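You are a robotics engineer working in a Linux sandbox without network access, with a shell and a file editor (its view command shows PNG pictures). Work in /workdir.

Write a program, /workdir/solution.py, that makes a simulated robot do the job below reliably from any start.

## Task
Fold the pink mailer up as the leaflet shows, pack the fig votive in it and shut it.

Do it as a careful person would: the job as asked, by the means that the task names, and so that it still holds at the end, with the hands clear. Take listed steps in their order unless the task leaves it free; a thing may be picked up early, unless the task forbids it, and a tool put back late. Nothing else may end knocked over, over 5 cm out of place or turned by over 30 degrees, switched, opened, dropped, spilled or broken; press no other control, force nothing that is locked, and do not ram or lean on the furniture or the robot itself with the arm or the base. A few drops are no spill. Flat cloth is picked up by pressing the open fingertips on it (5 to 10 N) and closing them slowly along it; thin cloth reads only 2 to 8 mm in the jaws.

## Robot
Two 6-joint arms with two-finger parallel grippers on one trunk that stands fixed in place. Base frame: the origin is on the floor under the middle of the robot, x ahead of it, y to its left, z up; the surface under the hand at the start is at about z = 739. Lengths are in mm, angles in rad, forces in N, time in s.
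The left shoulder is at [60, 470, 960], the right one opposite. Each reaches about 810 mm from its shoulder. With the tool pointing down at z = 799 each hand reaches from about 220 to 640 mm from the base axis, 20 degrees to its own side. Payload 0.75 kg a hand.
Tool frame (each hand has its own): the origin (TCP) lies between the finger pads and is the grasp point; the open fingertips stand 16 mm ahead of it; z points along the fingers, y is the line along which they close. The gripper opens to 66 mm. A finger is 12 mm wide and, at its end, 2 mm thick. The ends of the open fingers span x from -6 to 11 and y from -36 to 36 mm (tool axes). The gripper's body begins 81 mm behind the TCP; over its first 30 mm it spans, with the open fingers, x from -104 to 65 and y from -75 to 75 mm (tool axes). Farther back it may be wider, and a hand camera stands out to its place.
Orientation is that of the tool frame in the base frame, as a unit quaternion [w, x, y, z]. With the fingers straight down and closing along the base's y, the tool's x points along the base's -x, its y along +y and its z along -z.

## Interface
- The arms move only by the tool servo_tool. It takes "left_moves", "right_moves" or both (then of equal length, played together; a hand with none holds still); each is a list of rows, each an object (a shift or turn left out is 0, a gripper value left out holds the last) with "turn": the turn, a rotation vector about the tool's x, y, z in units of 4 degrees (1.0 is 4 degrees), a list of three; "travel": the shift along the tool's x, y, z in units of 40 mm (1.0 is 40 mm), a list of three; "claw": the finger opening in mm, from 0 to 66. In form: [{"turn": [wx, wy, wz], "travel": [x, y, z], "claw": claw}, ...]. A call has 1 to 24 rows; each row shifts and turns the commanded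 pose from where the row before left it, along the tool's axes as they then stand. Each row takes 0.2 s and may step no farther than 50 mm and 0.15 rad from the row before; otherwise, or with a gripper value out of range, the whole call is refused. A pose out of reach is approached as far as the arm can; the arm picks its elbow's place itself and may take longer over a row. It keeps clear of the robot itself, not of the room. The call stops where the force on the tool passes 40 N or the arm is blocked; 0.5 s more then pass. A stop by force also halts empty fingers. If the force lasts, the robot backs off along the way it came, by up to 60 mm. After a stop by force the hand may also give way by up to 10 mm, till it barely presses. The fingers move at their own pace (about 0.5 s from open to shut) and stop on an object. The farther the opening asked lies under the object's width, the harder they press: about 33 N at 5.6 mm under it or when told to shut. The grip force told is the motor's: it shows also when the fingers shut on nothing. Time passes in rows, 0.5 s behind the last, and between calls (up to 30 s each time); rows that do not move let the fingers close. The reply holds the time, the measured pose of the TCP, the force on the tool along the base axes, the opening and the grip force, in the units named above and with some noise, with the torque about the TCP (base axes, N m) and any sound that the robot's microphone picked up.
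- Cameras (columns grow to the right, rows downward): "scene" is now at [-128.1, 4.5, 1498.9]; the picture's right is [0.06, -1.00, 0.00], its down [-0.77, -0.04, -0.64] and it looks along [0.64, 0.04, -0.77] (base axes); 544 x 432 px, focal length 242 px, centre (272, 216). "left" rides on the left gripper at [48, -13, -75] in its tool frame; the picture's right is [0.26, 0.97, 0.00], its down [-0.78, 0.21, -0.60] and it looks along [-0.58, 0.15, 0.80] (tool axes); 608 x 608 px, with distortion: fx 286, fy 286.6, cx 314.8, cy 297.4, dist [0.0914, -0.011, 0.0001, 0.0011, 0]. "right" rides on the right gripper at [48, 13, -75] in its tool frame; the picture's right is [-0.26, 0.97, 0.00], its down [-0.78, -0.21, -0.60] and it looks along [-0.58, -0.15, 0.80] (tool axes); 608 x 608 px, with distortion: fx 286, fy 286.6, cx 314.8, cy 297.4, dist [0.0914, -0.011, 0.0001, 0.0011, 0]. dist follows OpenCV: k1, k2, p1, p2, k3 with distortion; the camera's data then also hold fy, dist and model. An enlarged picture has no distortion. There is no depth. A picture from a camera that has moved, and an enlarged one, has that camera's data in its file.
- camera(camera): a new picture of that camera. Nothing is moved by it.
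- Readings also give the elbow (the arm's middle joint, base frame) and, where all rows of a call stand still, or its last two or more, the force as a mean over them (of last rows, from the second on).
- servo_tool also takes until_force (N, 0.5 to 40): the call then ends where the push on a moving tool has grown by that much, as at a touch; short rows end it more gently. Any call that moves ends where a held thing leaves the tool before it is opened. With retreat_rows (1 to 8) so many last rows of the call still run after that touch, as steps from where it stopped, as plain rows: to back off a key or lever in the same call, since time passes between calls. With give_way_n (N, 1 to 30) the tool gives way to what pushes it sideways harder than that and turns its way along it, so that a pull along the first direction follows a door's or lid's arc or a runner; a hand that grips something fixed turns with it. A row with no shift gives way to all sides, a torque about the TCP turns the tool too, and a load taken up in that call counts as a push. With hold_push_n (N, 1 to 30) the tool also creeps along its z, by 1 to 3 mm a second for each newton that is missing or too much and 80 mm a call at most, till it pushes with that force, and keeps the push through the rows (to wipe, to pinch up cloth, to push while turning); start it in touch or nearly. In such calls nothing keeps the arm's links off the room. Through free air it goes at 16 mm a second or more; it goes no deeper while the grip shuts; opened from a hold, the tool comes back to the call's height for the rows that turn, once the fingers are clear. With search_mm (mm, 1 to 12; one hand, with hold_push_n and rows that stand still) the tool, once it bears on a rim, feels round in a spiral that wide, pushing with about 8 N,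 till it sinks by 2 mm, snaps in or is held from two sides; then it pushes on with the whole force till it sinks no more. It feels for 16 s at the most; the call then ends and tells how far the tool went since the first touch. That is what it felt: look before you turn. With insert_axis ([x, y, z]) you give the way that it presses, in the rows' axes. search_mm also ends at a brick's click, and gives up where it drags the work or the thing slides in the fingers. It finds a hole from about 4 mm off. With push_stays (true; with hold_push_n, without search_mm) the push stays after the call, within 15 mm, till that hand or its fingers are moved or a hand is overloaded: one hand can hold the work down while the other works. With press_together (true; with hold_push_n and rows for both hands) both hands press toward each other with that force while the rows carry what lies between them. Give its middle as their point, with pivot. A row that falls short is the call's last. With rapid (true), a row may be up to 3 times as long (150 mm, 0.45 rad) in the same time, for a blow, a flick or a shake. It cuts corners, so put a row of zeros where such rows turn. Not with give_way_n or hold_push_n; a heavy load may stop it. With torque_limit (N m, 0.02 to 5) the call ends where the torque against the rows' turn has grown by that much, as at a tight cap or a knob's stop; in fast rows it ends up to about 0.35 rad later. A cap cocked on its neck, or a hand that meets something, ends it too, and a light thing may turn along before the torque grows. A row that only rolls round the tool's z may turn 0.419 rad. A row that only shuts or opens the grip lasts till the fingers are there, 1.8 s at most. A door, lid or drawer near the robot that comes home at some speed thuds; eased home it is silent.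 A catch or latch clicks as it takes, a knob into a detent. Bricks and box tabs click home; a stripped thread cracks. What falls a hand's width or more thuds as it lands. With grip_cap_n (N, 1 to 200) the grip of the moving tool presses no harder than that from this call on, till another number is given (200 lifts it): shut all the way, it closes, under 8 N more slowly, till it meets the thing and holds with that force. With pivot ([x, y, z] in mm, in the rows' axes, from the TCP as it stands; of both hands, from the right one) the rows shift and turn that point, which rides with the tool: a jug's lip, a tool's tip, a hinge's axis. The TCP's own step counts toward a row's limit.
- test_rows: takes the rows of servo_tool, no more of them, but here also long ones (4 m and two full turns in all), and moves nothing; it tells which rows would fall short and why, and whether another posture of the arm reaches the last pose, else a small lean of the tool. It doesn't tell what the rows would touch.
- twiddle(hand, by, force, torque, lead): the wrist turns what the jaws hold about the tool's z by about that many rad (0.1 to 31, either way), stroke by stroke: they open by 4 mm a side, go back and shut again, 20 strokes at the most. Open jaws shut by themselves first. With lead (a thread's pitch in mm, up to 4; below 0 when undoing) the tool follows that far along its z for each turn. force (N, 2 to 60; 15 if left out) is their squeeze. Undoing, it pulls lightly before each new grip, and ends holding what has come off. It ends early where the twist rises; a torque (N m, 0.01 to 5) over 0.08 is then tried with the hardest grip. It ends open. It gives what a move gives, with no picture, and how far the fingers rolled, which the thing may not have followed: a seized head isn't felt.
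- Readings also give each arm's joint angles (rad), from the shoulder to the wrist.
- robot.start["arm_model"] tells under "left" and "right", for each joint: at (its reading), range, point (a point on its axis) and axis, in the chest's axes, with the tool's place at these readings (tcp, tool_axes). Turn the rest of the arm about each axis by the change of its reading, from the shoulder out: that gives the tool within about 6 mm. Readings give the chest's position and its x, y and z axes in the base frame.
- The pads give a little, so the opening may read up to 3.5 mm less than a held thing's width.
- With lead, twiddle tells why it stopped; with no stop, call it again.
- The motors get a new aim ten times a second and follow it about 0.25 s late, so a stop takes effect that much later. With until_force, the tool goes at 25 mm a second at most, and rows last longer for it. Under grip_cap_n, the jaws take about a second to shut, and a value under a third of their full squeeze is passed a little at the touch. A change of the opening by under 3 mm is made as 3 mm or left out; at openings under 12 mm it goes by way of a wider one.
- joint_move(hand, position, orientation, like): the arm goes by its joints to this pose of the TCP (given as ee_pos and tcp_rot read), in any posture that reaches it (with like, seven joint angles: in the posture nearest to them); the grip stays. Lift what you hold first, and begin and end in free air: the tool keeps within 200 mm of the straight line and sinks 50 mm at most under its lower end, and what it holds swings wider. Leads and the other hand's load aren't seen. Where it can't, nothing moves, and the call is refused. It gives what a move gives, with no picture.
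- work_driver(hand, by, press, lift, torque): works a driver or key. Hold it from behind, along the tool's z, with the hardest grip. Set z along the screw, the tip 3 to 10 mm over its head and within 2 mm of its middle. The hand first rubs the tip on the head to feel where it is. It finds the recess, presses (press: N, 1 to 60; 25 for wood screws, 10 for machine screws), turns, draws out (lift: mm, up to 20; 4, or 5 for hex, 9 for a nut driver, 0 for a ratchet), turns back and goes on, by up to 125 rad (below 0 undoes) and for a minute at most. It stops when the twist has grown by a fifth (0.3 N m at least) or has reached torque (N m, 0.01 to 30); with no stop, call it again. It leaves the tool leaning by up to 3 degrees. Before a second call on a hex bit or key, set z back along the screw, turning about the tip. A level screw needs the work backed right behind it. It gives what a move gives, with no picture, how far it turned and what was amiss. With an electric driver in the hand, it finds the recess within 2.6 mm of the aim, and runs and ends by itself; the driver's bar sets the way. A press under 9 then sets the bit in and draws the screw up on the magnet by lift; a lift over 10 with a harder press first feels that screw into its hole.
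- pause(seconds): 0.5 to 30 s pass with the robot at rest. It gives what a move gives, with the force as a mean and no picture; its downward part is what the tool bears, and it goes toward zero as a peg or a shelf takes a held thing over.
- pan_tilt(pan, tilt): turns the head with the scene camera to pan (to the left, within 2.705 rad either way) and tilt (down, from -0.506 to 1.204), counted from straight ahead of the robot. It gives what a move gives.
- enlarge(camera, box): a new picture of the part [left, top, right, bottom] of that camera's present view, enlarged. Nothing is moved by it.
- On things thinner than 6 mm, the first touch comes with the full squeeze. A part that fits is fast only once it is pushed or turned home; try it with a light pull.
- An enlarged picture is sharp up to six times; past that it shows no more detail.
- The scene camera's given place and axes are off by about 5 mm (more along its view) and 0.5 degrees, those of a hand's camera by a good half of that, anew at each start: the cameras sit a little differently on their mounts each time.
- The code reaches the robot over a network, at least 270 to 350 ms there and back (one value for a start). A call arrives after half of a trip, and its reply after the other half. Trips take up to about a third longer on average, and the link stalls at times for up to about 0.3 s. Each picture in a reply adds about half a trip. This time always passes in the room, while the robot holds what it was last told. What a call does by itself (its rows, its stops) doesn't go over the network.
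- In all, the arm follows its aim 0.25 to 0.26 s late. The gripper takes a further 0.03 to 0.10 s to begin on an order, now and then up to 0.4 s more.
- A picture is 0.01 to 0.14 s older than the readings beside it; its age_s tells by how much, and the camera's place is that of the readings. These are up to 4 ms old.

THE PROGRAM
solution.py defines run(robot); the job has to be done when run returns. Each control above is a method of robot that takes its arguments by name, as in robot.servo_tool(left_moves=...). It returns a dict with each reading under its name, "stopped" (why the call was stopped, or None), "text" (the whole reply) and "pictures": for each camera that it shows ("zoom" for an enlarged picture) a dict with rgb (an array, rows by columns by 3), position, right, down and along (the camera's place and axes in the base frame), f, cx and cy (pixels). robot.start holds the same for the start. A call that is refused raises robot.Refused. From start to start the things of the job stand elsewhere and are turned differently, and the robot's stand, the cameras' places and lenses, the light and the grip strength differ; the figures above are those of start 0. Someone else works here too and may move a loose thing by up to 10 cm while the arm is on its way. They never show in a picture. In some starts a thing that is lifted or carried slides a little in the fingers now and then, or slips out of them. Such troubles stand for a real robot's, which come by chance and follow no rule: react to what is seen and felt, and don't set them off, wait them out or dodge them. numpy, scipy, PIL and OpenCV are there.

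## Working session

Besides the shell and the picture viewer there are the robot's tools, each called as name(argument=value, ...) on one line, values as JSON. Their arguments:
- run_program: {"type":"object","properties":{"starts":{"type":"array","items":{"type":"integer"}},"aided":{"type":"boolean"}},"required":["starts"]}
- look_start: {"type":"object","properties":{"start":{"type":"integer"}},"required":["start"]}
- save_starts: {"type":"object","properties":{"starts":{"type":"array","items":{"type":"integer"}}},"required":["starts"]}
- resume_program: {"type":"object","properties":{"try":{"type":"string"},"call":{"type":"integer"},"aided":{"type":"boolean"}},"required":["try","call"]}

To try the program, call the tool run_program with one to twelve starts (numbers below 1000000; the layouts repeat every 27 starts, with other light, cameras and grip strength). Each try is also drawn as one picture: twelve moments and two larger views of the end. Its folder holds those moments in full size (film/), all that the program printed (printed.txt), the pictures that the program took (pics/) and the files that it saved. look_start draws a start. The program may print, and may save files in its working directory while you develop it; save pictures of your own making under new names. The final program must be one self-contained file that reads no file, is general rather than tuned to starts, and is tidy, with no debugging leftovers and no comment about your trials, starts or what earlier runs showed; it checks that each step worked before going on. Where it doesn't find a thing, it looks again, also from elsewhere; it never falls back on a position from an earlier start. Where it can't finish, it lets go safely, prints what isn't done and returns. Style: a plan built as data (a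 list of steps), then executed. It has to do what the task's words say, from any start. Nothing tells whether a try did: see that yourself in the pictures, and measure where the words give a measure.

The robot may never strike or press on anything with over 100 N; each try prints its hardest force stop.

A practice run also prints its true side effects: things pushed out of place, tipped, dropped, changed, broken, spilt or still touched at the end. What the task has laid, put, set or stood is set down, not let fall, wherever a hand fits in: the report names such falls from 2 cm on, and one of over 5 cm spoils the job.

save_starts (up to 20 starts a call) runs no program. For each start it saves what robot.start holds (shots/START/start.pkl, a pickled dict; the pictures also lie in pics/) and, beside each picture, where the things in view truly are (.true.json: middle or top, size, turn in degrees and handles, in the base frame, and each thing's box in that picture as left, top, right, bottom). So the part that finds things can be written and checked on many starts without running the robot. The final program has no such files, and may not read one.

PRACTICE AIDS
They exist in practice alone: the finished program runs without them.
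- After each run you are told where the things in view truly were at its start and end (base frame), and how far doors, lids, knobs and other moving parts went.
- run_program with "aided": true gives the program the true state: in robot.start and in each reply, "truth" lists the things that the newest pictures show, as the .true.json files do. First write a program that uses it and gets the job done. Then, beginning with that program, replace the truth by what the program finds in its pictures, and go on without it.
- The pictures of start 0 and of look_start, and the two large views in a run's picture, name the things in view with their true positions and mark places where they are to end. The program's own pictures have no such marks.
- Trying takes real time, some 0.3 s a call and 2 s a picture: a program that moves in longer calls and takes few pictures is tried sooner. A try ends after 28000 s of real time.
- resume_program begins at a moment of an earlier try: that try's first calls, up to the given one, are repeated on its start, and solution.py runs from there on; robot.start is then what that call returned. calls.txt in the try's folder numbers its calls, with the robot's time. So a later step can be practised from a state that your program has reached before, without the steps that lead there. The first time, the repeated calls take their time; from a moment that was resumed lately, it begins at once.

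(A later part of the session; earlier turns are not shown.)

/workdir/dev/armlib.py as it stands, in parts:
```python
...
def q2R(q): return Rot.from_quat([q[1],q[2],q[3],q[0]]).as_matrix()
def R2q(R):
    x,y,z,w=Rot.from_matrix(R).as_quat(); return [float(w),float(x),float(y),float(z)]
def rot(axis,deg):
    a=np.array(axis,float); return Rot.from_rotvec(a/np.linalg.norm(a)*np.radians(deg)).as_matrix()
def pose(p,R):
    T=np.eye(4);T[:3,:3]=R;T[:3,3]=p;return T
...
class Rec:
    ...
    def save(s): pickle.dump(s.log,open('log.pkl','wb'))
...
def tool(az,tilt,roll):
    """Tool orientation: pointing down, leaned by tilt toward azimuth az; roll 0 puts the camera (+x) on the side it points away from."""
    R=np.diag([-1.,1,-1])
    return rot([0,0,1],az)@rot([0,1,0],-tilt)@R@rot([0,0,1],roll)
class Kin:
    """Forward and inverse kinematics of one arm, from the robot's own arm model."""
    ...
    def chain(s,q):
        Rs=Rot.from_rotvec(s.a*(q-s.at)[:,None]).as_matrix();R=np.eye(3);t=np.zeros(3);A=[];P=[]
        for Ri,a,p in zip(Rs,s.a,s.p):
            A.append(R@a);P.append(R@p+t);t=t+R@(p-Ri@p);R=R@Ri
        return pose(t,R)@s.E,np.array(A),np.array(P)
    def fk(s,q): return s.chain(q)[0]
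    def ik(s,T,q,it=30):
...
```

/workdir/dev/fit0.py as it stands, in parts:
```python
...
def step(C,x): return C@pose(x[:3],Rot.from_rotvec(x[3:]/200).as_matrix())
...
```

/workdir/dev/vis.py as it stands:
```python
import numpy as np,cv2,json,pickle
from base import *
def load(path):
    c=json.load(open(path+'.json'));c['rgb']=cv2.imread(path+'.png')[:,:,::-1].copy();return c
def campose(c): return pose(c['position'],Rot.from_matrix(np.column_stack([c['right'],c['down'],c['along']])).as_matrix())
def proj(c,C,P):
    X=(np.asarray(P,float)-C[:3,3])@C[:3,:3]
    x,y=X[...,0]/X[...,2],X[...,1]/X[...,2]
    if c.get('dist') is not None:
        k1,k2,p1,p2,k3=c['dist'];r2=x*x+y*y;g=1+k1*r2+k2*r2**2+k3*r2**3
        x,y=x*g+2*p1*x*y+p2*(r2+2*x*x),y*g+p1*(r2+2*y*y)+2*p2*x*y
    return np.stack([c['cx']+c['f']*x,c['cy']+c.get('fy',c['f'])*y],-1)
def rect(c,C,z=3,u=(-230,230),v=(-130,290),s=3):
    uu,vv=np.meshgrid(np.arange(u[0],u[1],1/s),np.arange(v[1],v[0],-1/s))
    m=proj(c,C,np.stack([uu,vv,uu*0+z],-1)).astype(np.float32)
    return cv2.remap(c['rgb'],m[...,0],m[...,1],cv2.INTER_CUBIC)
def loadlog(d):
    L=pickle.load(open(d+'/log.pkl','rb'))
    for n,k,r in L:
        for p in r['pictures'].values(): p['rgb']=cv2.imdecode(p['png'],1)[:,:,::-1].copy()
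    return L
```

```bash
cd /workdir/dev; cat > cal3.py <<'E'
from fit0 import *
from armlib import Kin
np.set_printoptions(linewidth=200,suppress=True)
V,B,st=pickle.load(open('calviews.pkl','rb'));Bi=np.linalg.inv(B)
for h in V:
    K=Kin(st,h);M=np.mean([np.linalg.inv(v['T'])@v['C0'] for v in V[h]],0);M[:3,:3]=Rot.from_matrix(M[:3,:3]).as_matrix()
    for v in V[h]:
        T,v['A'],v['Pj']=K.chain(v['q']);i=np.arange(len(v['P']))%3==0
        for k in 'Pmn': v[k]=v[k][i]
    for src in ['C0','T','q']:
      for mode in ['','lens','scale','lens scale']:
        if src!='C0' and mode!='lens scale': continue
        def f(x):
            out=[]
            for v in V[h]:
                T=pose(x[12:15],Rot.from_rotvec(np.radians(x[15:18])).as_matrix())
                Rs=Rot.from_rotvec(v['A']*np.radians(x[:6])[:,None]).as_matrix()
                for R,p in zip(Rs,v['Pj']): T=T@pose(p-R@p,R)
                C0=v['C0'] if src=='C0' else v['T']@M if src=='T' else K.fk(v['q'])@M
                c=dict(v['c']);P=v['P']
                if 'lens' in mode: c['f']*=1+x[18]/100;c['fy']*=1+x[19]/100;c['cx']+=x[20];c['cy']+=x[21];c['dist']=c['dist']+np.array([x[22]/100,0,0,0,0])
                if 'scale' in mode: P=P*[1+x[23]/100,1+x[24]/100,1]
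                out.append(((proj(c,Bi@step(T@C0,x[6:12]),P)-v['m'])*v['n']).sum(1))
            return np.concatenate(out+[x[:6]/3,x[6:12]/3,x[12:15]/5,x[15:18],x[18:]/3])
        r=least_squares(f,np.zeros(25),loss='soft_l1',max_nfev=12);print(h,src,mode,'cost %.0f med %.2f'%(r.cost,np.median(abs(r.fun))),r.x.round(2).tolist())
E
python3 cal3.py
```

```text
left C0  cost 708 med 0.67 [-0.8, 0.26, 0.21, 0.04, 2.15, -2.15, -2.98, 0.1, -3.45, 0.12, -0.34, 0.12, 2.58, -0.87, 0.73, -0.21, -0.19, -1.0, 0.0, 0.0, 0.0, 0.0, 0.0, 0.0, 0.0]
left C0 lens cost 671 med 0.64 [-1.1, 0.56, 0.06, 0.04, 2.21, -2.22, -3.06, 0.63, -5.4, -0.36, -0.14, -0.05, 2.68, -3.12, 1.55, -0.39, -0.37, -1.3, 1.09, 0.93, 0.03, 1.32, -0.02, 0.0, 0.0]
left C0 scale cost 635 med 0.63 [-0.17, -0.52, 0.42, 0.04, 2.15, -1.87, -2.78, -0.46, -3.5, 0.17, -0.91, 1.0, 1.67, 5.02, -1.33, 0.18, 0.21, -0.35, -0.0, -0.0, -0.0, 0.0, 0.0, 0.78, 0.74]
left C0 lens scale cost 626 med 0.62 [-0.19, -0.46, 0.38, 0.03, 2.15, -1.74, -2.65, -0.72, -4.24, 0.08, -1.12, 1.32, 1.71, 4.71, -1.1, 0.15, 0.19, -0.39, 0.44, 0.48, 0.11, -0.33, -0.03, 0.78, 0.72]
left T lens scale cost 636 med 0.63 [-0.21, -0.48, 0.36, 0.05, 2.16, -1.92, -2.86, -0.83, -4.55, 0.08, -0.68, 1.0, 1.65, 3.61, -1.02, 0.08, 0.24, -0.39, 0.51, 0.58, 0.24, -0.43, -0.17, 0.75, 0.74]
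left q lens scale cost 739 med 0.73 [0.02, -0.6, 0.33, 0.05, 2.18, -1.91, -3.17, -0.82, -4.12, 0.51, -0.57, 0.87, 1.21, 6.03, -1.28, 0.22, 0.36, -0.23, 0.09, 0.13, 0.01, -0.8, -0.12, 1.02, 0.98]
right C0  cost 929 med 0.71 [-1.14, 0.66, -0.33, 3.31, 1.16, -1.86, -3.36, 0.63, 1.2, 0.92, -2.52, 2.5, 0.08, 6.87, 7.88, 0.47, 0.15, 0.08, 0.0, 0.0, 0.0, 0.0, 0.0, 0.0, 0.0]
right C0 lens cost 883 med 0.67 [-1.36, 0.93, -0.44, 3.3, 1.18, -1.7, -3.77, 1.07, -0.55, 0.23, -2.42, 2.16, 0.7, 10.05, 8.81, 0.72, -0.02, 0.3, 0.99, 0.96, -0.79, 1.64, -0.21, 0.0, 0.0]
right C0 scale cost 873 med 0.66 [-0.55, -0.12, -0.11, 3.31, 1.11, -1.34, -3.72, -0.02, 1.22, 0.89, -1.49, 0.95, -1.1, -0.52, 5.65, 0.03, 0.55, -0.5, 0.0, -0.0, 0.0, -0.0, 0.0, 0.89, 0.81]
right C0 lens scale cost 854 med 0.63 [-0.71, 0.04, -0.18, 3.31, 1.13, -1.29, -3.96, -0.17, 0.37, 0.43, -1.5, 0.9, -0.87, 1.19, 6.01, 0.15, 0.44, -0.34, 0.53, 0.68, -0.48, 0.46, -0.25, 0.76, 0.72]
right T lens scale cost 874 med 0.65 [-0.59, -0.13, -0.1, 3.3, 1.12, -1.36, -3.81, 0.86, -0.07, 0.31, -1.71, 1.2, -0.79, -1.57, 4.54, 0.01, 0.51, -0.42, 0.59, 0.61, -0.52, 1.12, -0.1, 0.67, 0.65]
right q lens scale cost 1038 med 0.75 [-0.74, 0.01, -0.03, 3.31, 1.14, -0.74, -4.31, 0.42, -0.38, 0.15, -0.9, -0.12, -0.06, -0.56, 4.87, 0.11, 0.38, -0.13, 0.6, 0.76, -0.74, 0.61, -0.05, 0.53, 0.48]
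```

```bash
cd /workdir/dev; cat > ctl.py <<'E'
TIP=np.array([3.7,0,16.])
def inv(T): return np.linalg.inv(T)
def between(A,B,t):
    rv=Rot.from_matrix(A[:3,:3].T@B[:3,:3]).as_rotvec()
    return pose(A[:3,3]+(B[:3,3]-A[:3,3])*t,A[:3,:3]@Rot.from_rotvec(rv*t).as_matrix())
def apart(A,B): return np.linalg.norm(A[:3,3]-B[:3,3]),Rot.from_matrix(A[:3,:3].T@B[:3,:3]).magnitude()
class Arm:
    def __init__(s,start,h,world):
        s.h=h;s.kin=Kin(start,h);s.world=world
        s.dq=np.zeros(6);s.base=np.eye(4)
        s.up=np.array([3,14,6,4,4,4])*1e-3;s.down=np.array([3,22,7,4,5,4])*1e-3
        s.q=np.array(start[h+'_joint angles'])[Kin.J];s.read(start)
        s.cmd=pose(start[h+'_ee_pos'],q2R(start[h+'_tcp_rot']));s.qcmd=s.q.copy();s.qdes=s.q.copy();s.dir=np.zeros(6)
        s.claw=66.;s.aim=s.tip()
    def read(s,r):
        q=np.array(r[s.h+'_joint angles'])[Kin.J];E,A,P=s.kin.chain(q)
        J=np.hstack([np.cross(A,E[:3,3]-P)/0.2,A/0.0012]).T
        e=np.r_[(r[s.h+'_ee_pos']-E[:3,3])/0.2,Rot.from_matrix(q2R(r[s.h+'_tcp_rot'])@E[:3,:3].T).as_rotvec()/0.0012]
        s.q=q+np.linalg.solve(J.T@J+np.eye(6)/0.001**2,J.T@e)
        s.force=inv(s.world)[:3,:3]@r[s.h+'_wrist_force'];s.gap=r[s.h+'_finger_gap']
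    def tip(s,q=None):
        return inv(s.world)@s.base@s.kin.fk((s.q if q is None else q)+s.dq)@pose(TIP,np.eye(3))
    def solve(s,T,q):
        q,e=s.kin.ik(inv(s.base)@s.world@T@pose(-TIP,np.eye(3)),q+s.dq);return q-s.dq,e
    def rows(s,path):
        out=[]
        for T,claw in path:
            q,e=s.solve(T,s.qdes)
            if e>1.5: raise RuntimeError('%s hand cannot reach %s (%.1f)'%(s.h,T[:3,3].round(),e))
            d=q-s.qdes;m=abs(d)>np.array([1,1,1,2,2,3])*1e-3
            s.dir[m]=np.sign(d[m]);s.qdes[m]=q[m]
            s.qcmd[m]=(q+np.where(d>0,s.up,-s.down))[m]
            out.append(s.row(s.kin.fk(s.qcmd),claw));s.aim=T
        return out
    def row(s,C,claw):
        d,a=apart(s.cmd,C);C=between(s.cmd,C,min(1,49/max(d,1e-9),0.147/max(a,1e-9)))
        D=inv(s.cmd)@C;s.cmd=C;s.claw=claw
        return {'travel':(D[:3,3]/40).tolist(),'turn':(Rot.from_matrix(D[:3,:3]).as_rotvec()/np.radians(4)).tolist(),'claw':float(claw)}
    def learn(s,before):
        e=s.qdes-s.q;m=(s.q-before)*s.dir>0.008
        s.up+=0.4*np.clip(e,-.01,.01)*(m&(s.dir>0));s.down-=0.4*np.clip(e,-.01,.01)*(m&(s.dir<0))
class Bot:
    def __init__(s,robot,world):
        s.r=robot;s.arms={h:Arm(robot.start,h,world) for h in ('left','right')};s.world=world
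        s.L,s.R=s.arms['left'],s.arms['right']
    def take(s,r):
        if 'left_ee_pos' in r:
            for a in s.arms.values(): a.read(r)
        s.last=r;return r
    def move(s,step=25,astep=6,free=False,rest=1,**ways):
        """ways: for each hand a list of (tip pose, claw); the lists are of equal length."""
        paths={h:[] for h in ways};at={h:(s.arms[h].aim,s.arms[h].claw) for h in ways}
        for i in range(len(next(iter(ways.values())))):
            n=1
            for h in ways:
                d,a=apart(at[h][0],ways[h][i][0]);n=max(n,int(np.ceil(d/step)),int(np.ceil(np.degrees(a)/astep)))
            for h in ways:
                T,c=ways[h][i];c=at[h][1] if c is None else c
                paths[h]+=[(between(at[h][0],T,k/n),at[h][1]+(c-at[h][1])*k/n) for k in range(1,n+1)];at[h]=(T,c)
        for h in ways: paths[h]+=[paths[h][-1]]*rest
        before={h:s.arms[h].q.copy() for h in ways}
        for i in range(0,len(paths[h]),24):
            r=s.take(s.r.servo_tool(**{h+'_moves':s.arms[h].rows(paths[h][i:i+24]) for h in ways}))
            if r['stopped']: print('STOPPED',r['stopped'])
            if 'heard' in r['text'] or 'sound' in r['text']: print('SOUND',[l for l in r['text'].split('\n') if 'heard' in l or 'sound' in l])
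        if free:
            for h in ways: s.arms[h].learn(before[h])
    def settle(s,*hs,tol=1.0):
        for i in range(3):
            todo=[h for h in hs if apart(s.arms[h].aim,s.arms[h].tip())[0]>tol]
            if not todo: return
            rows={}
            for h in todo:
                a=s.arms[h];e=a.qdes-a.q;m=abs(e)>np.array([1,1,1,3,3,6])*1e-3
                same=m&(np.sign(e)==a.dir);other=m&~same
                a.qcmd[same]+=e[same]*1.1;a.qcmd[other]=(a.qdes+np.where(e>0,a.up,-a.down))[other];a.dir[m]=np.sign(e[m])
                rows[h+'_moves']=[a.row(a.kin.fk(a.qcmd),a.claw) for k in range(2)]
            s.take(s.r.servo_tool(**rows))
    def goto(s,h,T,claw=None,tol=1.0,**k):
        s.move(free=True,**{h:[(T,claw)]},**k);s.settle(h,tol=tol)
E
cat > cal4.py <<'E'
from fit0 import *
from armlib import Kin
np.set_printoptions(linewidth=200,suppress=True)
V,B,st=pickle.load(open('calviews.pkl','rb'));Bi=np.linalg.inv(B)
MM={'left':np.array([[0.2564,-0.7758,-0.5765,48.16+1.54],[0.9666,0.2057,0.1531,-12.83-3.25],[-0.0002,-0.5965,0.8026,-74.36-1.49],[0,0,0,1]]),
'right':np.array([[-0.2562,-0.7756,-0.5769,48.22+.43],[0.9666,-0.2056,-0.1529,12.71-4.37],[0,-0.5968,0.8024,-73.84+1.22],[0,0,0,1]])}
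out={}
for h in V:
    K=Kin(st,h);M=MM[h];M[:3,:3]=Rot.from_matrix(M[:3,:3]).as_matrix()
    for v in V[h]:
        i=np.arange(len(v['P']))%3==0
        for k in 'Pmn': v[k]=v[k][i]
        v['P'][:,2]=3;v['q']=K.ik(v['T'],v['q'])[0]
    def un(x): return np.radians(x[:6]),pose(x[6:9],Rot.from_rotvec(np.radians(x[9:12])).as_matrix()),M@pose([0,0,0],Rot.from_rotvec(np.radians(x[12:15])).as_matrix())
    def f(x):
        dq,E,m=un(x);E=B@E@Bi
        return np.concatenate([((proj(v['c'],Bi@E@K.fk(v['q']+dq)@m,v['P'])-v['m'])*v['n']).sum(1) for v in V[h]]+[x[:6]/3,x[6:9]/5,x[9:12],x[12:]/.3])
    r=least_squares(f,np.zeros(15),loss='soft_l1',max_nfev=12);print(h,'cost %.0f med %.2f'%(r.cost,np.median(abs(r.fun))),r.x.round(2).tolist())
    dq,E,m=un(r.x);out[h]=(dq.tolist(),(B@E@Bi).tolist(),m.tolist())
open('cal_s0.py','w').write('CAL='+repr(out)+'\n')
E
python3 cal4.py
cat > exp.py <<'E'
def run(robot):
    r=Rec(robot)
    try:
        b=Bot(r,pose([392,53,741],rot([0,0,1],-45)))
        for h,a in b.arms.items():
            a.dq=np.array(CAL[h][0]);a.base=np.array(CAL[h][1]);a.mount=np.array(CAL[h][2]);a.aim=a.tip()
        go(b)
    finally: r.save()
SHORT={'left':'L','right':'R','front':'f','back':'b','outer':'o','inner':'i','wall':'','ear':'e','top':'t','lid':'lid','wing':'w','tuck':'tuck','flap':''}
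def say(b,msg,*hs):
    tr=b.last.get('truth') or [];s=''
    for t in tr:
        if t['name']=='pink mailer':
            p=(inv(b.world)@np.r_[t['centre'],1])[:3];s='box %s %d/%d '%(p.round().astype(int).tolist(),t['yaw']+45,t['tilt'])+s
        if 'now' in t and abs(t['now'])>1: s+=''.join(SHORT[w] for w in t['name'].split()[2:])+'=%.0f '%t['now']
    for h in hs:
        a=b.arms[h];s+='| %s %s e%s F%s'%(h[0],a.tip()[:3,3].round(1).tolist(),(a.tip()-a.aim)[:3,3].round(1).tolist(),a.force.round().astype(int).tolist())
    print(msg,s)
def snap(b,cam='zoom',half=130):
    if cam!='zoom': return b.take(b.r.camera(camera=cam))
    c=b.r.start['pictures']['scene'];d=(b.world@[0,20,30,1])[:3]-c['position'];z=d@c['along']
    u,v=c['cx']+c['f']*(d@c['right'])/z,c['cy']+c['f']*(d@c['down'])/z;w=half*c['f']/z*1.5
    return b.take(b.r.enlarge(camera='scene',box=[int(u-w),int(v-w*.8),int(u+w),int(v+w*.8)]))
def P(p,az,tilt,roll): return pose(p,tool(az,tilt,roll))
E
cat > e5.py <<'E'
def go(b):
    b.move(left=[(P([-60,30,120],-10,30,0),0)],right=[(P([35,-140,120],90,35,90),0)],free=True)
    b.goto('left',P([-45,20,15],-10,30,0));say(b,'L','left')
    b.move(left=[(P([-45,20,-10],-10,30,0),0)],step=5);say(b,'press','left')
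    R=lambda v,z:P([35,v,z],90,35,90)
    b.goto('right',R(-122,10));say(b,'R','right');snap(b,'right')
    for z in [4,2,0,-2]:
        b.move(right=[(R(-122,z),0)],step=2);say(b,'down','right')
    for v in [-118,-115,-112]:
        b.move(right=[(R(v,-1),0)],step=2);say(b,'in','right')
    snap(b,'right');snap(b)
    def arc(a,r): return R(-56.5-r*np.cos(np.radians(a)),1.5+r*np.sin(np.radians(a)))
    for a in [5,10,15,20,30,45]:
        b.move(right=[(arc(a,56),0)],step=2);say(b,'arc %d'%a,'right')
    snap(b)
    for a in [60,90,120,150]:
        b.move(right=[(arc(k,48),0) for k in range(45,a+1,15)],step=5);say(b,'arc %d'%a,'right');snap(b)
        b.move(right=[(arc(k,48),0) for k in range(a,14,-15)],step=8);say(b,' back')
        b.take(b.r.pause(seconds=3));say(b,' wait')
    snap(b)
    b.take(b.r.pause(seconds=30));say(b,' wait')
E
cat > mk.sh <<'E'
cd /workdir/dev; cat base.py arm.py ctl.py cal_s0.py exp.py $1 > ../solution.py; python3 -m py_compile ../solution.py
E
cat > sheet.py <<'E'
import cv2,numpy as np,glob,sys
d=sorted(glob.glob('/workdir/runs/*_start*'))[-1] if len(sys.argv)<2 or sys.argv[1]=='-' else glob.glob('/workdir/runs/%s_*'%sys.argv[1])[0]
f=[x for x in sorted(glob.glob(d+'/pics/*.png')) if '/000_' not in x]
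if len(sys.argv)>2: f=eval('f[%s]'%sys.argv[2]) if ':' in sys.argv[2] else [f[int(i)] for i in sys.argv[2].split(',')]
n=len(f);cols=min(n,3 if n<=6 else 4);w=min(608,1600//cols);h=int(w*.8);ims=[]
for x in f:
    im=cv2.imread(x);s=min(w/im.shape[1],h/im.shape[0]);im=cv2.resize(im,None,fx=s,fy=s,interpolation=cv2.INTER_AREA)
    t=np.zeros((h,w,3),np.uint8);t[:im.shape[0],:im.shape[1]]=im[:h,:w];cv2.putText(t,x.split('/')[-1][:-4],(3,16),0,.55,(0,255,0),2);ims.append(t)
while len(ims)%cols: ims.append(ims[0]*0)
cv2.imwrite('/workdir/pics/a.png',np.vstack([np.hstack(ims[i:i+cols]) for i in range(0,len(ims),cols)]))
E
sh mk.sh e5.py
```

```text
left cost 767 med 0.74 [-0.42, 0.1, 0.26, 0.06, 2.08, -1.98, 4.69, 1.11, 2.46, -0.47, -0.15, -0.59, -0.11, -0.21, 0.22]
right cost 978 med 0.77 [-1.2, -0.02, -0.08, 3.31, 1.12, -0.38, 0.56, 0.67, 2.45, -0.78, 0.28, 0.17, 0.14, 0.15, -0.49]
```

run_program(starts=[0], aided=true)

```text
start 0: the program crashed; ended at 9 s after 4 calls; force stops 0; side effects: vt mailer is still touched; picture: runs/010_start0/film.png
truly, at the start (base frame, mm): pink mailer middle [392.0, 53.0, 742.0], turned -45.0 degrees; fig votive middle [608.0, -151.0, 768.0], turned 139.0 degrees; pink mailer inside top [395.0, 56.0, 744.0], turned -45.0 degrees; pink mailer left back ear middle [375.0, 191.0, 743.0], turned to -0.0 degrees (shut 90.0, open 0.0); pink mailer left lid wing middle [444.0, 244.0, 743.0], turned to 0.0 degrees (shut 90.0, open 0.0); pink mailer left outer wall middle [309.0, 137.0, 742.0], turned to -0.0 degrees (shut 90.0, open 0.0); pink mailer left wall top middle [286.0, 160.0, 742.0], turned to -0.0 degrees (shut 90.0, open 0.0); pink mailer back wall middle [453.0, 114.0, 743.0], turned to 0.2 degrees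 (shut 90.0, open 0.0); pink mailer left inner wall middle [263.0, 183.0, 742.0], turned to -0.0 degrees (shut 90.0, open 0.0); grey silicone mat middle [482.0, 125.0, 741.0], turned -135.0 degrees; pink mailer lid middle [513.0, 174.0, 743.0], turned to 0.1 degrees (shut 90.0, open 0.0); pink mailer right front ear middle [410.0, -84.0, 742.0], turned to 0.0 degrees (shut 90.0, open 0.0); pink mailer front wall middle [332.0, -7.0, 742.0], turned to 0.0 degrees (shut 90.0, open 0.0); pink mailer left front ear middle [255.0, 71.0, 742.0], turned to 0.0 degrees (shut 90.0, open 0.0); pink mailer tuck flap middle [570.0, 231.0, 744.0], turned to -0.0 degrees (shut 90.0, open 0.0); pink mailer right outer wall middle [476.0, -30.0, 742.0], turned to -0.0 degrees (shut 90.0, open 0.0)
truly, at the end (base frame, mm): pink mailer middle [395.0, 51.0, 742.0], turned -45.0 degrees; fig votive middle [608.0, -151.0, 768.0], turned 139.0 degrees; pink mailer inside top [398.0, 53.0, 744.0], turned -45.0 degrees; pink mailer left outer wall middle [311.0, 134.0, 742.0], turned to 0.2 degrees (shut 90.0, open 0.0); pink mailer back wall middle [456.0, 112.0, 743.0], turned to 0.4 degrees (shut 90.0, open 0.0); pink mailer left back ear middle [377.0, 188.0, 743.0], turned to 0.2 degrees (shut 90.0, open 0.0); pink mailer left wall top middle [288.0, 157.0, 742.0], turned to -0.0 degrees (shut 90.0, open 0.0); grey silicone mat middle [482.0, 125.0, 741.0], turned -135.0 degrees; pink mailer front wall middle [334.0, -10.0, 742.0], turned to 0.2 degrees (shut 90.0, open 0.0); pink mailer left front ear middle [257.0, 68.0, 742.0], turned to 0.0 degrees (shut 90.0, open 0.0); pink mailer left inner wall middle [265.0, 180.0, 742.0], turned to -0.0 degrees (shut 90.0, open 0.0); pink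 mailer lid middle [515.0, 171.0, 743.0], turned to -0.0 degrees (shut 90.0, open 0.0); pink mailer left lid wing middle [446.0, 241.0, 743.0], turned to 0.0 degrees (shut 90.0, open 0.0); pink mailer right front ear middle [413.0, -87.0, 742.0], turned to 0.0 degrees (shut 90.0, open 0.0); pink mailer right outer wall middle [478.0, -33.0, 742.0], turned to 0.1 degrees (shut 90.0, open 0.0); pink mailer right back ear middle [532.0, 33.0, 743.0], turned to 0.0 degrees (shut 90.0, open 0.0)
truly, parts that move: pink mailer left back ear turns from 90 (shut) to 0 (open) degrees: -0 at the start, -0 to 0.2 on the way, 0.2 at the end; pink mailer left lid wing turns from 90 (shut) to 0 (open) degrees: 0 at the start, 0 to 0 on the way, 0 at the end; pink mailer left outer wall turns from 90 (shut) to 0 (open) degrees: -0 at the start, -0 to 0.2 on the way, 0.2 at the end; pink mailer left wall top turns from 90 (shut) to 0 (open) degrees: -0 at the start, -0 to -0 on the way, -0 at the end; pink mailer back wall turns from 90 (shut) to 0 (open) degrees: 0.2 at the start, 0.2 to 0.4 on the way, 0.4 at the end; pink mailer left inner wall turns from 90 (shut) to 0 (open) degrees: -0 at the start, -0 to -0 on the way, -0 at the end; pink mailer lid turns from 90 (shut) to 0 (open) degrees: 0.1 at the start, -0 to 0.1 on the way, -0 at the end; pink mailer right front ear turns from 90 (shut) to 0 (open) degrees: 0 at the start, 0 to 0 on the way, 0 at the end
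L box [0, 0, 1] 0/0 | l [-44.4, 20.2, 14.9] e[0.6, 0.2, -0.1] F[1, 2, 4]
press box [4, 1, 1] 0/0 | l [-41.3, 19.9, 4.3] e[3.7, -0.1, 14.3] F[-21, 2, 26]
Traceback (most recent call last):
  File "solution.py", line 157, in run
    go(b)
    ~~^^^
  File "solution.py", line 180, in go
    b.goto('right',R(-122,10));say(b,'R','right');snap(b,'right')
    ~~~~~~^^^^^^^^^^^^^^^^^^^^
  File "solution.py", line 149, in goto
    s.move(free=True,**{h:[(T,claw)]},**k);s.settle(h,tol=tol)
    ~~~~~~^^^^^^^^^^^^^^^^^^^^^^^^^^^^^^^^
  File "solution.py", line 132, in move
    r=s.take(s.r.servo_tool(**{h+'_moves':s.arms[h].rows(paths[h][i:i+24]) for h in ways}))
                                          ~~~~~~~~~~~~~~^^^^^^^^^^^^^^^^^^
  File "solution.py", line 98, in rows
    if e>1.5: raise RuntimeError('%s hand cannot reach %s (%.1f)'%(s.h,T[:3,3].round(),e))
              ^^^^^^^^^^^^^^^^^^^^^^^^^^^^^^^^^^^^^^^^^^^^^^^^^^^^^^^^^^^^^^^^^^^^^^^^^^^^
RuntimeError: right hand cannot reach [  35. -129.   54.] (17.5)
```

```bash
cd /workdir/dev; python3 sheet.py
```

```text
Traceback (most recent call last):
  File "/workdir/dev/sheet.py", line 5, in <module>
    n=len(f);cols=min(n,3 if n<=6 else 4);w=min(608,1600//cols);h=int(w*.8);ims=[]
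                                                    ~~~~^^~~~~
ZeroDivisionError: integer division or modulo by zero
```

View /workdir/pics/a.png

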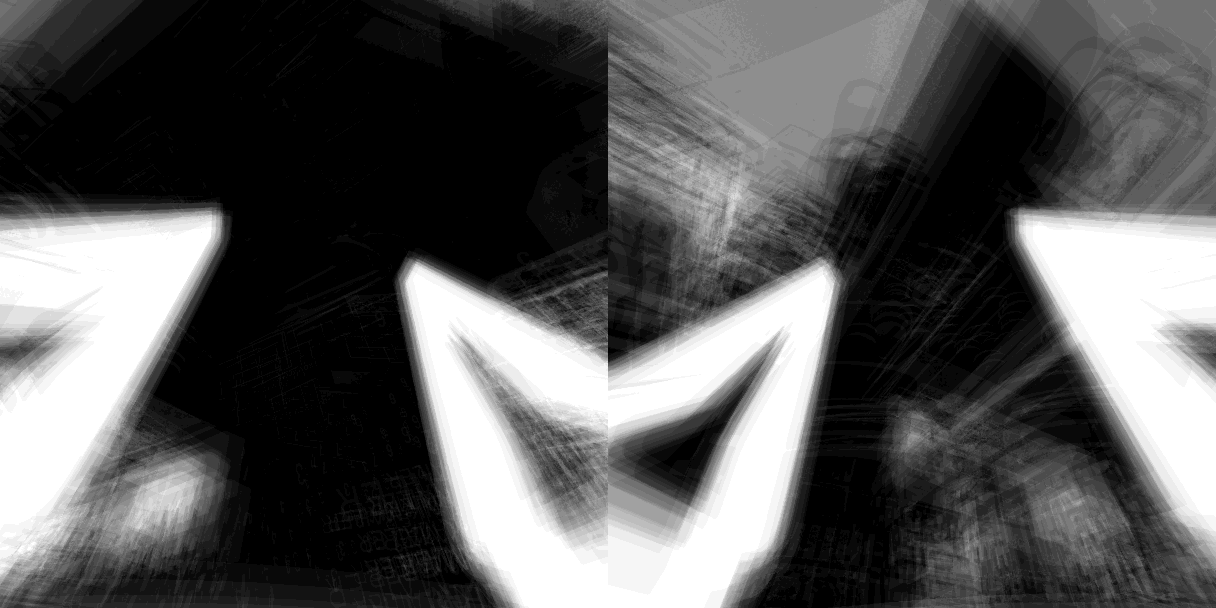

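```bash
cd /workdir/dev; python3 - <<'E'
import re
s=open('ctl.py').read()
s=s.replace("    def goto(","""    def press(s,h,F):
        a=s.arms[h];E,A,P=a.kin.chain(a.q+a.dq);p=(E@np.r_[TIP,1])[:3]
        tau=np.cross(A,p-P)@(a.world[:3,:3]@F)/1000
        a.qcmd=a.qdes+tau/KP+np.where(tau>0,a.up,-a.down)*np.clip(abs(tau/KP)/0.002,0,1)
        s.take(s.r.servo_tool(**{h+'_moves':[a.row(a.kin.fk(a.qcmd),a.claw) for k in range(3)]}))
    def goto(""")
s=s.replace("TIP=","KP=np.array([43,265,227,10,37,10.])\nTIP=",1)
open('ctl.py','w').write(s)
s=open('e5.py').read()
s=s.replace("35,90)","15,90)").replace("b.move(left=[(P([-45,20,-10],-10,30,0),0)],step=5);say(b,'press','left')","b.move(left=[(P([-45,20,4],-10,20,0),0)],step=3);say(b,'touch','left');b.press('left',[0,0,-10]);say(b,'press','left')").replace("-10,30,0","-10,20,0")
open('e5.py','w').write(s)
E
cat > dry.py <<'E'
# kinematic dry run of solution.py: the arm simply follows its command
import sys,pickle,numpy as np,runpy,os
from armlib import *
class Dry:
    class Refused(Exception): pass
    def __init__(s,n=0):
        s.start=pickle.load(open(f'/workdir/shots/{n}/start.pkl','rb'));s.K={h:Kin(s.start,h) for h in('left','right')}
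        s.q={h:np.array(s.start[h+'_joint angles'])[Kin.J] for h in s.K};s.T={h:s.K[h].fk(s.q[h]) for h in s.K};s.g={h:66 for h in s.K};s.t=0;s.n=0
    def rep(s):
        r={'stopped':None,'text':'','pictures':{},'t':s.t};s.n+=1
        for h in s.K:
            T=s.K[h].fk(s.q[h]);r.update({h+'_ee_pos':T[:3,3].tolist(),h+'_tcp_rot':R2q(T[:3,:3]),h+'_joint angles':np.insert(s.q[h],2,0).tolist(),h+'_wrist_force':[0,0,0],h+'_torque':[0,0,0],h+'_finger_gap':s.g[h],h+'_grasp_force':0})
        return r
    def servo_tool(s,**k):
        for h in s.K:
            for row in k.get(h+'_moves',[]):
                s.T[h]=s.T[h]@pose(np.array(row.get('travel',[0,0,0]))*40,Rot.from_rotvec(np.array(row.get('turn',[0,0,0]))*np.radians(4)).as_matrix());s.g[h]=row.get('claw',s.g[h])
                q,e=s.K[h].ik(s.T[h],s.q[h])
                if abs(q-s.q[h]).max()>0.4 or abs(q[4])<0.15: print('  ! %s near singular'%h,q.round(2))
                s.q[h]=q
            s.t+=0.2*len(k.get(h+'_moves',[]))
        return s.rep()
    def __getattr__(s,n): return lambda **k:s.rep()
os.chdir('/tmp');d=Dry();g=runpy.run_path('/workdir/solution.py');g['run'].__globals__['say']=lambda *a,**k:None;g['run'](d);print('dry ok',d.n,'calls',round(d.t),'s')
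E
sh mk.sh e5.py; python3 dry.py 2>&1 | tail
```

```text
dry ok 47 calls 46 s
```

run_program(starts=[0], aided=true)

```text
start 0: the program ran to its end; ended at 114 s after 41 calls; force stops 0; side effects: vt mailer is still touched; picture: runs/011_start0/film.png
truly, at the start (base frame, mm): pink mailer middle [392.0, 53.0, 742.0], turned -45.0 degrees; fig votive middle [608.0, -151.0, 768.0], turned 139.0 degrees; pink mailer inside top [395.0, 56.0, 744.0], turned -45.0 degrees; pink mailer left back ear middle [375.0, 191.0, 743.0], turned to -0.0 degrees (shut 90.0, open 0.0); pink mailer left lid wing middle [444.0, 244.0, 743.0], turned to 0.0 degrees (shut 90.0, open 0.0); pink mailer left outer wall middle [309.0, 137.0, 742.0], turned to -0.0 degrees (shut 90.0, open 0.0); pink mailer left wall top middle [286.0, 160.0, 742.0], turned to -0.0 degrees (shut 90.0, open 0.0); pink mailer back wall middle [453.0, 114.0, 743.0], turned to 0.2 degrees (shut 90.0, open 0.0); pink mailer left inner wall middle [263.0, 183.0, 742.0], turned to -0.0 degrees (shut 90.0, open 0.0); grey silicone mat middle [482.0, 125.0, 741.0], turned -135.0 degrees; pink mailer lid middle [513.0, 174.0, 743.0], turned to 0.1 degrees (shut 90.0, open 0.0); pink mailer right front ear middle [410.0, -84.0, 742.0], turned to 0.0 degrees (shut 90.0, open 0.0); pink mailer front wall middle [332.0, -7.0, 742.0], turned to 0.0 degrees (shut 90.0, open 0.0); pink mailer left front ear middle [255.0, 71.0, 742.0], turned to 0.0 degrees (shut 90.0, open 0.0); pink mailer tuck flap middle [570.0, 231.0, 744.0], turned to -0.0 degrees (shut 90.0, open 0.0); pink mailer right outer wall middle [476.0, -30.0, 742.0], turned to -0.0 degrees (shut 90.0, open 0.0)
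truly, at the end (base frame, mm): pink mailer middle [391.0, 56.0, 742.0], turned -45.0 degrees; fig votive middle [607.0, -151.0, 768.0], turned 139.0 degrees; pink mailer inside top [394.0, 59.0, 744.0], turned -45.0 degrees; pink mailer front wall middle [330.0, -5.0, 742.0], turned to 0.1 degrees (shut 90.0, open 0.0); pink mailer right front ear middle [409.0, -82.0, 742.0], turned to 0.0 degrees (shut 90.0, open 0.0); pink mailer left outer wall middle [307.0, 139.0, 742.0], turned to 0.1 degrees (shut 90.0, open 0.0); pink mailer back wall middle [452.0, 117.0, 743.0], turned to 0.4 degrees (shut 90.0, open 0.0); pink mailer left back ear middle [373.0, 193.0, 743.0], turned to 0.1 degrees (shut 90.0, open 0.0); pink mailer left wall top middle [284.0, 162.0, 742.0], turned to -0.0 degrees (shut 90.0, open 0.0); grey silicone mat middle [481.0, 125.0, 741.0], turned -135.0 degrees; pink mailer left front ear middle [253.0, 73.0, 742.0], turned to 0.0 degrees (shut 90.0, open 0.0); pink mailer right outer wall middle [474.0, -28.0, 742.0], turned to 0.1 degrees (shut 90.0, open 0.0); pink mailer left inner wall middle [261.0, 185.0, 742.0], turned to -0.0 degrees (shut 90.0, open 0.0); pink mailer right wall top middle [498.0, -51.0, 742.0], turned to -0.0 degrees (shut 90.0, open 0.0); pink mailer lid middle [511.0, 176.0, 743.0], turned to -0.0 degrees (shut 90.0, open 0.0); pink mailer left lid wing middle [442.0, 247.0, 743.0], turned to 0.0 degrees (shut 90.0, open 0.0)
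truly, parts that move: pink mailer left back ear turns from 90 (shut) to 0 (open) degrees: -0 at the start, -0 to 0.1 on the way, 0.1 at the end; pink mailer left lid wing turns from 90 (shut) to 0 (open) degrees: 0 at the start, 0 to 0 on the way, 0 at the end; pink mailer left outer wall turns from 90 (shut) to 0 (open) degrees: -0 at the start, -0 to 0.1 on the way, 0.1 at the end; pink mailer left wall top turns from 90 (shut) to 0 (open) degrees: -0 at the start, -0 to -0 on the way, -0 at the end; pink mailer back wall turns from 90 (shut) to 0 (open) degrees: 0.2 at the start, 0.2 to 0.4 on the way, 0.4 at the end; pink mailer left inner wall turns from 90 (shut) to 0 (open) degrees: -0 at the start, -0 to -0 on the way, -0 at the end; pink mailer lid turns from 90 (shut) to 0 (open) degrees: 0.1 at the start, 0 to 0.1 on the way, -0 at the end; pink mailer right front ear turns from 90 (shut) to 0 (open) degrees: 0 at the start, 0 to 0 on the way, 0 at the end
L box [0, 0, 1] 0/0 | l [-45.0, 19.7, 15.2] e[0.0, -0.3, 0.2] F[-6, 0, 3]
touch box [0, 0, 1] 0/0 | l [-42.7, 19.5, 5.0] e[2.3, -0.5, 1.0] F[-8, 1, 6]
press box [-1, 1, 1] 0/0 | l [-44.3, 19.2, 4.6] e[0.7, -0.8, 0.6] F[8, -1, 12]
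R box [-1, 1, 1] 0/0 | r [34.9, -121.5, 9.4] e[-0.1, 0.5, -0.6] F[2, -8, 3]
down box [-1, 1, 1] 0/0 | r [34.9, -120.6, 4.9] e[-0.1, 1.4, 0.9] F[1, -7, 2]
down box [-1, 1, 1] 0/0 | r [34.6, -120.0, 3.3] e[-0.4, 2.0, 1.3] F[1, -7, 2]
down box [-1, 1, 1] 0/0 | r [34.7, -119.4, 2.4] e[-0.3, 2.6, 2.4] F[0, -5, 4]
down box [-1, 0, 1] 0/0 | r [34.4, -118.5, 2.2] e[-0.6, 3.5, 4.2] F[1, -4, 5]
in box [-1, 0, 1] 0/0 | r [34.4, -118.5, 2.1] e[-0.6, -0.5, 3.1] F[3, -12, 8]
in box [-2, 1, 1] 0/0 | r [34.6, -116.8, 2.2] e[-0.4, -1.8, 3.2] F[3, -18, 11]
in box [-2, 1, 1] 0/0 | r [34.1, -114.8, 2.1] e[-0.9, -2.8, 3.1] F[2, -19, 13]
arc 5 box [-2, 1, 1] 0/0 | r [34.5, -115.0, 2.0] e[-0.5, -2.8, -4.3] F[-2, 7, -6]
arc 10 box [-2, 1, 1] 0/0 | r [36.1, -114.4, 7.0] e[1.1, -2.8, -4.3] F[0, -1, -5]
arc 15 box [-2, 1, 1] 0/0 | r [36.9, -113.2, 11.7] e[1.9, -2.6, -4.3] F[0, -2, -5]
arc 20 box [-2, 1, 1] 0/0 | r [36.7, -111.7, 16.2] e[1.7, -2.6, -4.4] F[1, -2, -6]
arc 30 box [-2, 1, 1] 0/0 | r [35.7, -107.3, 24.4] e[0.7, -2.3, -5.1] F[-1, -2, -5]
arc 45 box [-2, 1, 1] 0/0 | r [36.7, -98.2, 36.9] e[1.7, -2.1, -4.2] F[1, -1, -5]
arc 60 box [-2, 1, 1] 0/0 | r [35.6, -81.3, 42.5] e[0.6, -0.8, -0.6] F[2, -11, 1]
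 back box [-2, 1, 1] 0/0 
 wait box [-2, 1, 1] 0/0 
arc 90 box [-2, 1, 1] 0/0 | r [35.7, -58.2, 49.4] e[0.7, -1.7, -0.1] F[2, -11, 1]
 back box [-2, 1, 1] 0/0 
 wait box [-2, 1, 1] 0/0 
arc 120 box [-2, 1, 1] 0/0 | r [36.7, -33.4, 42.0] e[1.7, -0.9, -1.1] F[2, -13, 1]
 back box [-2, 1, 1] 0/0 
 wait box [-2, 1, 1] 0/0 
arc 150 box [-2, 1, 1] 0/0 | r [36.3, -15.9, 23.0] e[1.3, -0.9, -2.5] F[3, -14, 2]
 back box [-2, 1, 1] 0/0 
 wait box [-3, 1, 1] 0/0 
 wait box [-3, 1, 1] 0/0
```

```bash
cd /workdir/dev; python3 sheet.py - 0:3
```

```text
(no output)
```

View /workdir/pics/a.png

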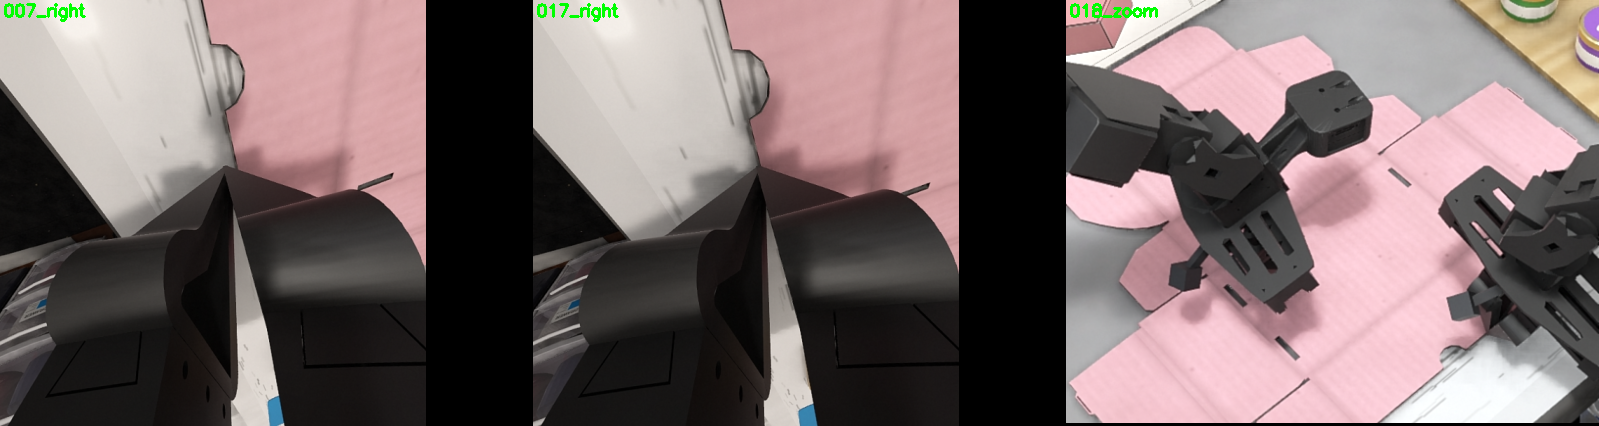

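```bash
cd /workdir/dev; cat > an5.py <<'E'
from armlib import *
import sys,glob
np.set_printoptions(linewidth=200,suppress=True)
def grav(A,P,T):
    ms=[(0.8,(P[1]+P[2])/2,1),(0.8,(P[2]+P[3])/2,2),(0.4,(P[3]+P[4])/2,3),(0.12,(P[4]+P[5])/2,4),(0.6,(T@[-20,0,-100,1])[:3],5)]
    return np.array([sum(np.cross((c-P[j])/1000,[0,0,-9.81*m])@A[j] for m,c,k in ms if k>=j) for j in range(6)])
for h in ['left','right']:
    D=[]
    for run in sys.argv[1:]:
        L=pickle.load(open(glob.glob('../runs/%s_*/log.pkl'%run)[0],'rb'));st=L[0][2];K=Kin(st,h)
        C=pose(st[h+'_ee_pos'],q2R(st[h+'_tcp_rot']));qc=np.array(st[h+'_joint angles'])[Kin.J];qprev=qc
        for n,k,r in L[1:]:
            if n!='servo_tool' or h+'_moves' not in k: continue
            Q=[qc]
            for row in k[h+'_moves']:
                C=C@pose(np.array(row.get('travel',[0,0,0]))*40,Rot.from_rotvec(np.array(row.get('turn',[0,0,0]))*np.radians(4)).as_matrix());qc=K.ik(C,qc)[0];Q.append(qc)
            Q=np.array(Q);qm=np.array(r[h+'_joint angles'])[Kin.J];qt=K.ik(pose(r[h+'_ee_pos'],q2R(r[h+'_tcp_rot'])),qm)[0]
            mono=np.where((Q[-1]>=Q.max(0)-1e-4)&(Q[-1]-Q.min(0)>0.06),1,0)-np.where((Q[-1]<=Q.min(0)+1e-4)&(Q.max(0)-Q[-1]>0.06),1,0)
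            T,A,P=K.chain(qt);J=np.hstack([np.cross(A,T[:3,3]-P)/1000,A])
            D.append((qt-qc,mono,grav(A,P,T),J@np.r_[r[h+'_wrist_force'],r[h+'_torque']]))
    e,m,g,tq=map(np.array,zip(*D));e*=1000
    for j in range(6):
        i=m[:,j]!=0;s=m[i,j];out=''
        for X in [np.c_[s*0+1,-s],np.c_[s*0+1,-s,g[i,j]],np.c_[s*0+1,-s,g[i,j],-s*abs(g[i,j])]]:
            x=np.linalg.lstsq(X,e[i,j],rcond=None)[0];out+=' | %s sd %.1f'%(x.round(1),(e[i,j]-X@x).std())
        print(h,j,i.sum(),'g %.1f..%.1f'%(g[:,j].min(),g[:,j].max()),out,'tq up %.2f dn %.2f'%(tq[i,j][s>0].mean(),tq[i,j][s<0].mean()))
E
python3 an5.py 009
```

```text
left 0 30 g 0.0..0.0  | [0.1 2.2] sd 2.0 | [0.1 2.2 0. ] sd 2.0 | [0.1 2.2 0.  0. ] sd 2.0 tq up -0.31 dn 0.07
left 1 30 g 5.0..10.1  | [ 6.2 18.5] sd 4.5 | [-14.9  20.4   2.7] sd 3.7 | [-15.1  21.    2.7  -0.1] sd 3.7 tq up 0.29 dn 0.51
left 2 27 g 2.8..3.8  | [0.4 6. ] sd 5.6 | [18.6  7.  -5.3] sd 5.4 | [28.8 23.6 -8.  -4.7] sd 5.3 tq up -2.09 dn 2.33
left 3 29 g -0.3..0.3  | [-1.2  0.7] sd 6.4 | [ -0.9   5.2 -39. ] sd 5.4 | [  -0.5    0.8 -254.6  241.3] sd 4.4 tq up -0.01 dn 0.02
left 4 27 g -0.1..0.3  | [0.9 4. ] sd 5.2 | [ 1.4  4.3 -5. ] sd 5.2 | [  1.2   5.3   1.3 -13.4] sd 5.1 tq up 0.95 dn -0.71
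left 5 33 g -0.0..0.1  | [1.4 3.3] sd 7.3 | [ 1.1  3.6 33. ] sd 7.2 | [  0.8  -1.5  59.5 189. ] sd 6.5 tq up -0.01 dn -0.01
right 0 29 g 0.0..0.0  | [0.5 2.1] sd 1.9 | [0.5 2.1 0. ] sd 1.9 | [0.5 2.1 0.  0. ] sd 1.9 tq up -0.52 dn 0.16
right 1 27 g 5.6..10.7  | [10.6 20. ] sd 5.8 | [-28.   22.5   4.2] sd 4.4 | [-32.2  31.3   4.6  -0.9] sd 4.3 tq up 1.32 dn -0.01
right 2 31 g 3.1..4.1  | [0.4 6. ] sd 9.1 | [ 46.2   6.8 -12.1] sd 8.8 | [ 91.5 107.4 -23.5 -26.3] sd 7.8 tq up -2.90 dn 3.49
right 3 30 g -0.3..0.3  | [-2.6  1.7] sd 4.8 | [ -2.7   3.1 -14.2] sd 4.6 | [ -2.6   2.1 -22.2  14.1] sd 4.6 tq up -0.02 dn 0.01
right 4 27 g -0.0..0.4  | [2.1 2.3] sd 5.8 | [-2.7  0.5 27.3] sd 5.5 | [ -2.    2.9  28.6 -14.2] sd 5.4 tq up 2.05 dn -1.71
right 5 32 g -0.1..0.1  | [-0.   3.9] sd 4.9 | [ 0.6  4.1 45.6] sd 4.7 | [ 0.7  2.9 44.  37.3] sd 4.6 tq up -0.01 dn 0.02
```

```bash
cd /workdir/dev; python3 - <<'E'
s=open('an5.py').read()
s=s.replace("D.append((qt-qc,mono,","Jw=np.hstack([np.cross(A,T[:3,3]-P),A]).T;d=T[:3,3]-st[h+'_ee_pos'];G=np.eye(6);G[:3,3:]=np.cross(np.eye(3),d).T;G[:,3:]/=1000\n            D.append((np.linalg.solve(Jw,G)*1000,qt,qt-qc,mono,")
s=s.replace("e,m,g,tq=map","W,Qs,e,m,g,tq=map")
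s=s.replace("    for j in range(6):\n        i=m","""    rows=[];y=[];js=[]
    for i in range(len(e)):
        for j in range(6):
            if m[i,j]:
                x=np.zeros(20);x[:6]=W[i,j];x[6+j]=-m[i,j]
                if j in(1,2): x[11+j]=g[i,j];x[13+j]=-m[i,j]*(g[i,j]-[0,8,3.5][j])
                if j==4: x[16]=g[i,j]
                rows.append(x);y.append(e[i,j]);js.append(j)
    X=np.array(rows);y=np.array(y);js=np.array(js);x=np.linalg.solve(X.T@X+0.1*np.eye(20),X.T@y);print(x.round(1));r=y-X@x;print([r[js==j].std().round(1) for j in range(6)])
    for j in (1,2): print(np.array(sorted(zip(Qs[m[:,j]!=0,j].round(2),m[m[:,j]!=0,j],r[js==j].round()))).T)
    for j in range(0):
        i=m""")
open('an6.py','w').write(s)
E
python3 an6.py 009
```

```text
[ -1.1   0.9   8.9 -13.9 -13.6   2.7   2.8  20.8   5.9   3.    3.9   3.6   3.5  -0.5  -0.1   0.7   0.2   0.    0.    0. ]
[np.float64(1.9), np.float64(3.4), np.float64(5.3), np.float64(3.7), np.float64(5.0), np.float64(5.8)]
[[-0.03  0.19  0.2   0.33  0.35  0.37  0.45  0.46  0.49  0.5   0.5   0.5   0.51  0.51  0.51  0.53  0.53  0.55  0.59  0.62  0.65  0.66  0.67  0.67  0.68  0.71  0.73  0.74  0.92  0.95]
 [-1.   -1.   -1.   -1.    1.   -1.   -1.   -1.    1.    1.    1.    1.   -1.   -1.   -1.   -1.   -1.    1.    1.    1.    1.    1.    1.    1.    1.    1.    1.   -1.    1.    1.  ]
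 [ 3.    4.   -1.   -2.   -1.   -3.   -1.    3.    5.   -8.   -0.    1.   -4.   -3.    2.    2.    4.    5.    5.    2.    0.   -0.   -6.   -1.    6.   -2.   -5.   -3.   -3.    1.  ]]
[[  0.78   0.8    1.16   1.27   1.28   1.28   1.31   1.31   1.35   1.42   1.43   1.48   1.49   1.51   1.55   1.58   1.62   1.66   1.74   1.78   1.79   1.87   1.91   1.94   2.03   2.04   2.11]
 [ -1.    -1.     1.    -1.    -1.    -1.    -1.    -1.    -1.    -1.    -1.    -1.    -1.     1.     1.     1.    -1.    -1.     1.     1.    -1.    -1.     1.     1.     1.     1.     1.  ]
 [ -1.    -8.     3.    -3.   -11.    -1.    -7.     3.     7.    -4.    14.     6.     1.    -3.    -6.    -2.     2.    -1.     3.     6.     4.    -1.    -5.    -3.     5.    -1.     4.  ]]
[ -0.    0.3   7.1  16.5 -13.9   1.4   2.2  21.7  10.5   3.7   2.9   4.5   2.4   2.6   0.5  -8.6  15.4   0.    0.    0. ]
[np.float64(1.8), np.float64(4.3), np.float64(8.0), np.float64(4.0), np.float64(4.7), np.float64(4.2)]
[[ 0.05  0.46  0.48  0.55  0.57  0.57  0.59  0.61  0.62  0.64  0.65  0.66  0.67  0.68  0.69  0.72  0.77  0.79  0.83  0.84  0.95  0.97  1.    1.01  1.02  1.04  1.04]
 [-1.   -1.   -1.   -1.   -1.    1.   -1.   -1.    1.   -1.   -1.   -1.    1.    1.    1.   -1.    1.   -1.    1.    1.   -1.    1.    1.    1.    1.    1.    1.  ]
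 [-1.    3.    1.    0.   -3.    2.   -1.   -2.   -3.   -5.    1.    3.    0.    2.   -1.    4.   -2.    3.    3.   -3.   -2.   -2.   -4.   -4.   18.   -3.   -3.  ]]
[[  0.56   0.66   0.68   0.7    0.75   0.79   0.85   1.09   1.11   1.11   1.14   1.15   1.16   1.17   1.21   1.31   1.32   1.32   1.34   1.37   1.42   1.43   1.44   1.45   1.49   1.6    1.6    1.63
    1.63   1.73   1.77]
 [ -1.    -1.    -1.    -1.    -1.    -1.     1.    -1.    -1.     1.    -1.    -1.    -1.     1.     1.     1.    -1.     1.    -1.    -1.    -1.     1.     1.     1.    -1.     1.     1.     1.
    1.     1.     1.  ]
 [  4.   -34.     8.     7.     6.     8.     7.     1.    -3.     1.     1.     6.    -4.    -8.     7.    -2.    -4.    -7.     0.     9.    -6.     1.     6.    -1.     4.    -1.     5.    -5.
   -4.    -5.     8.  ]]
```

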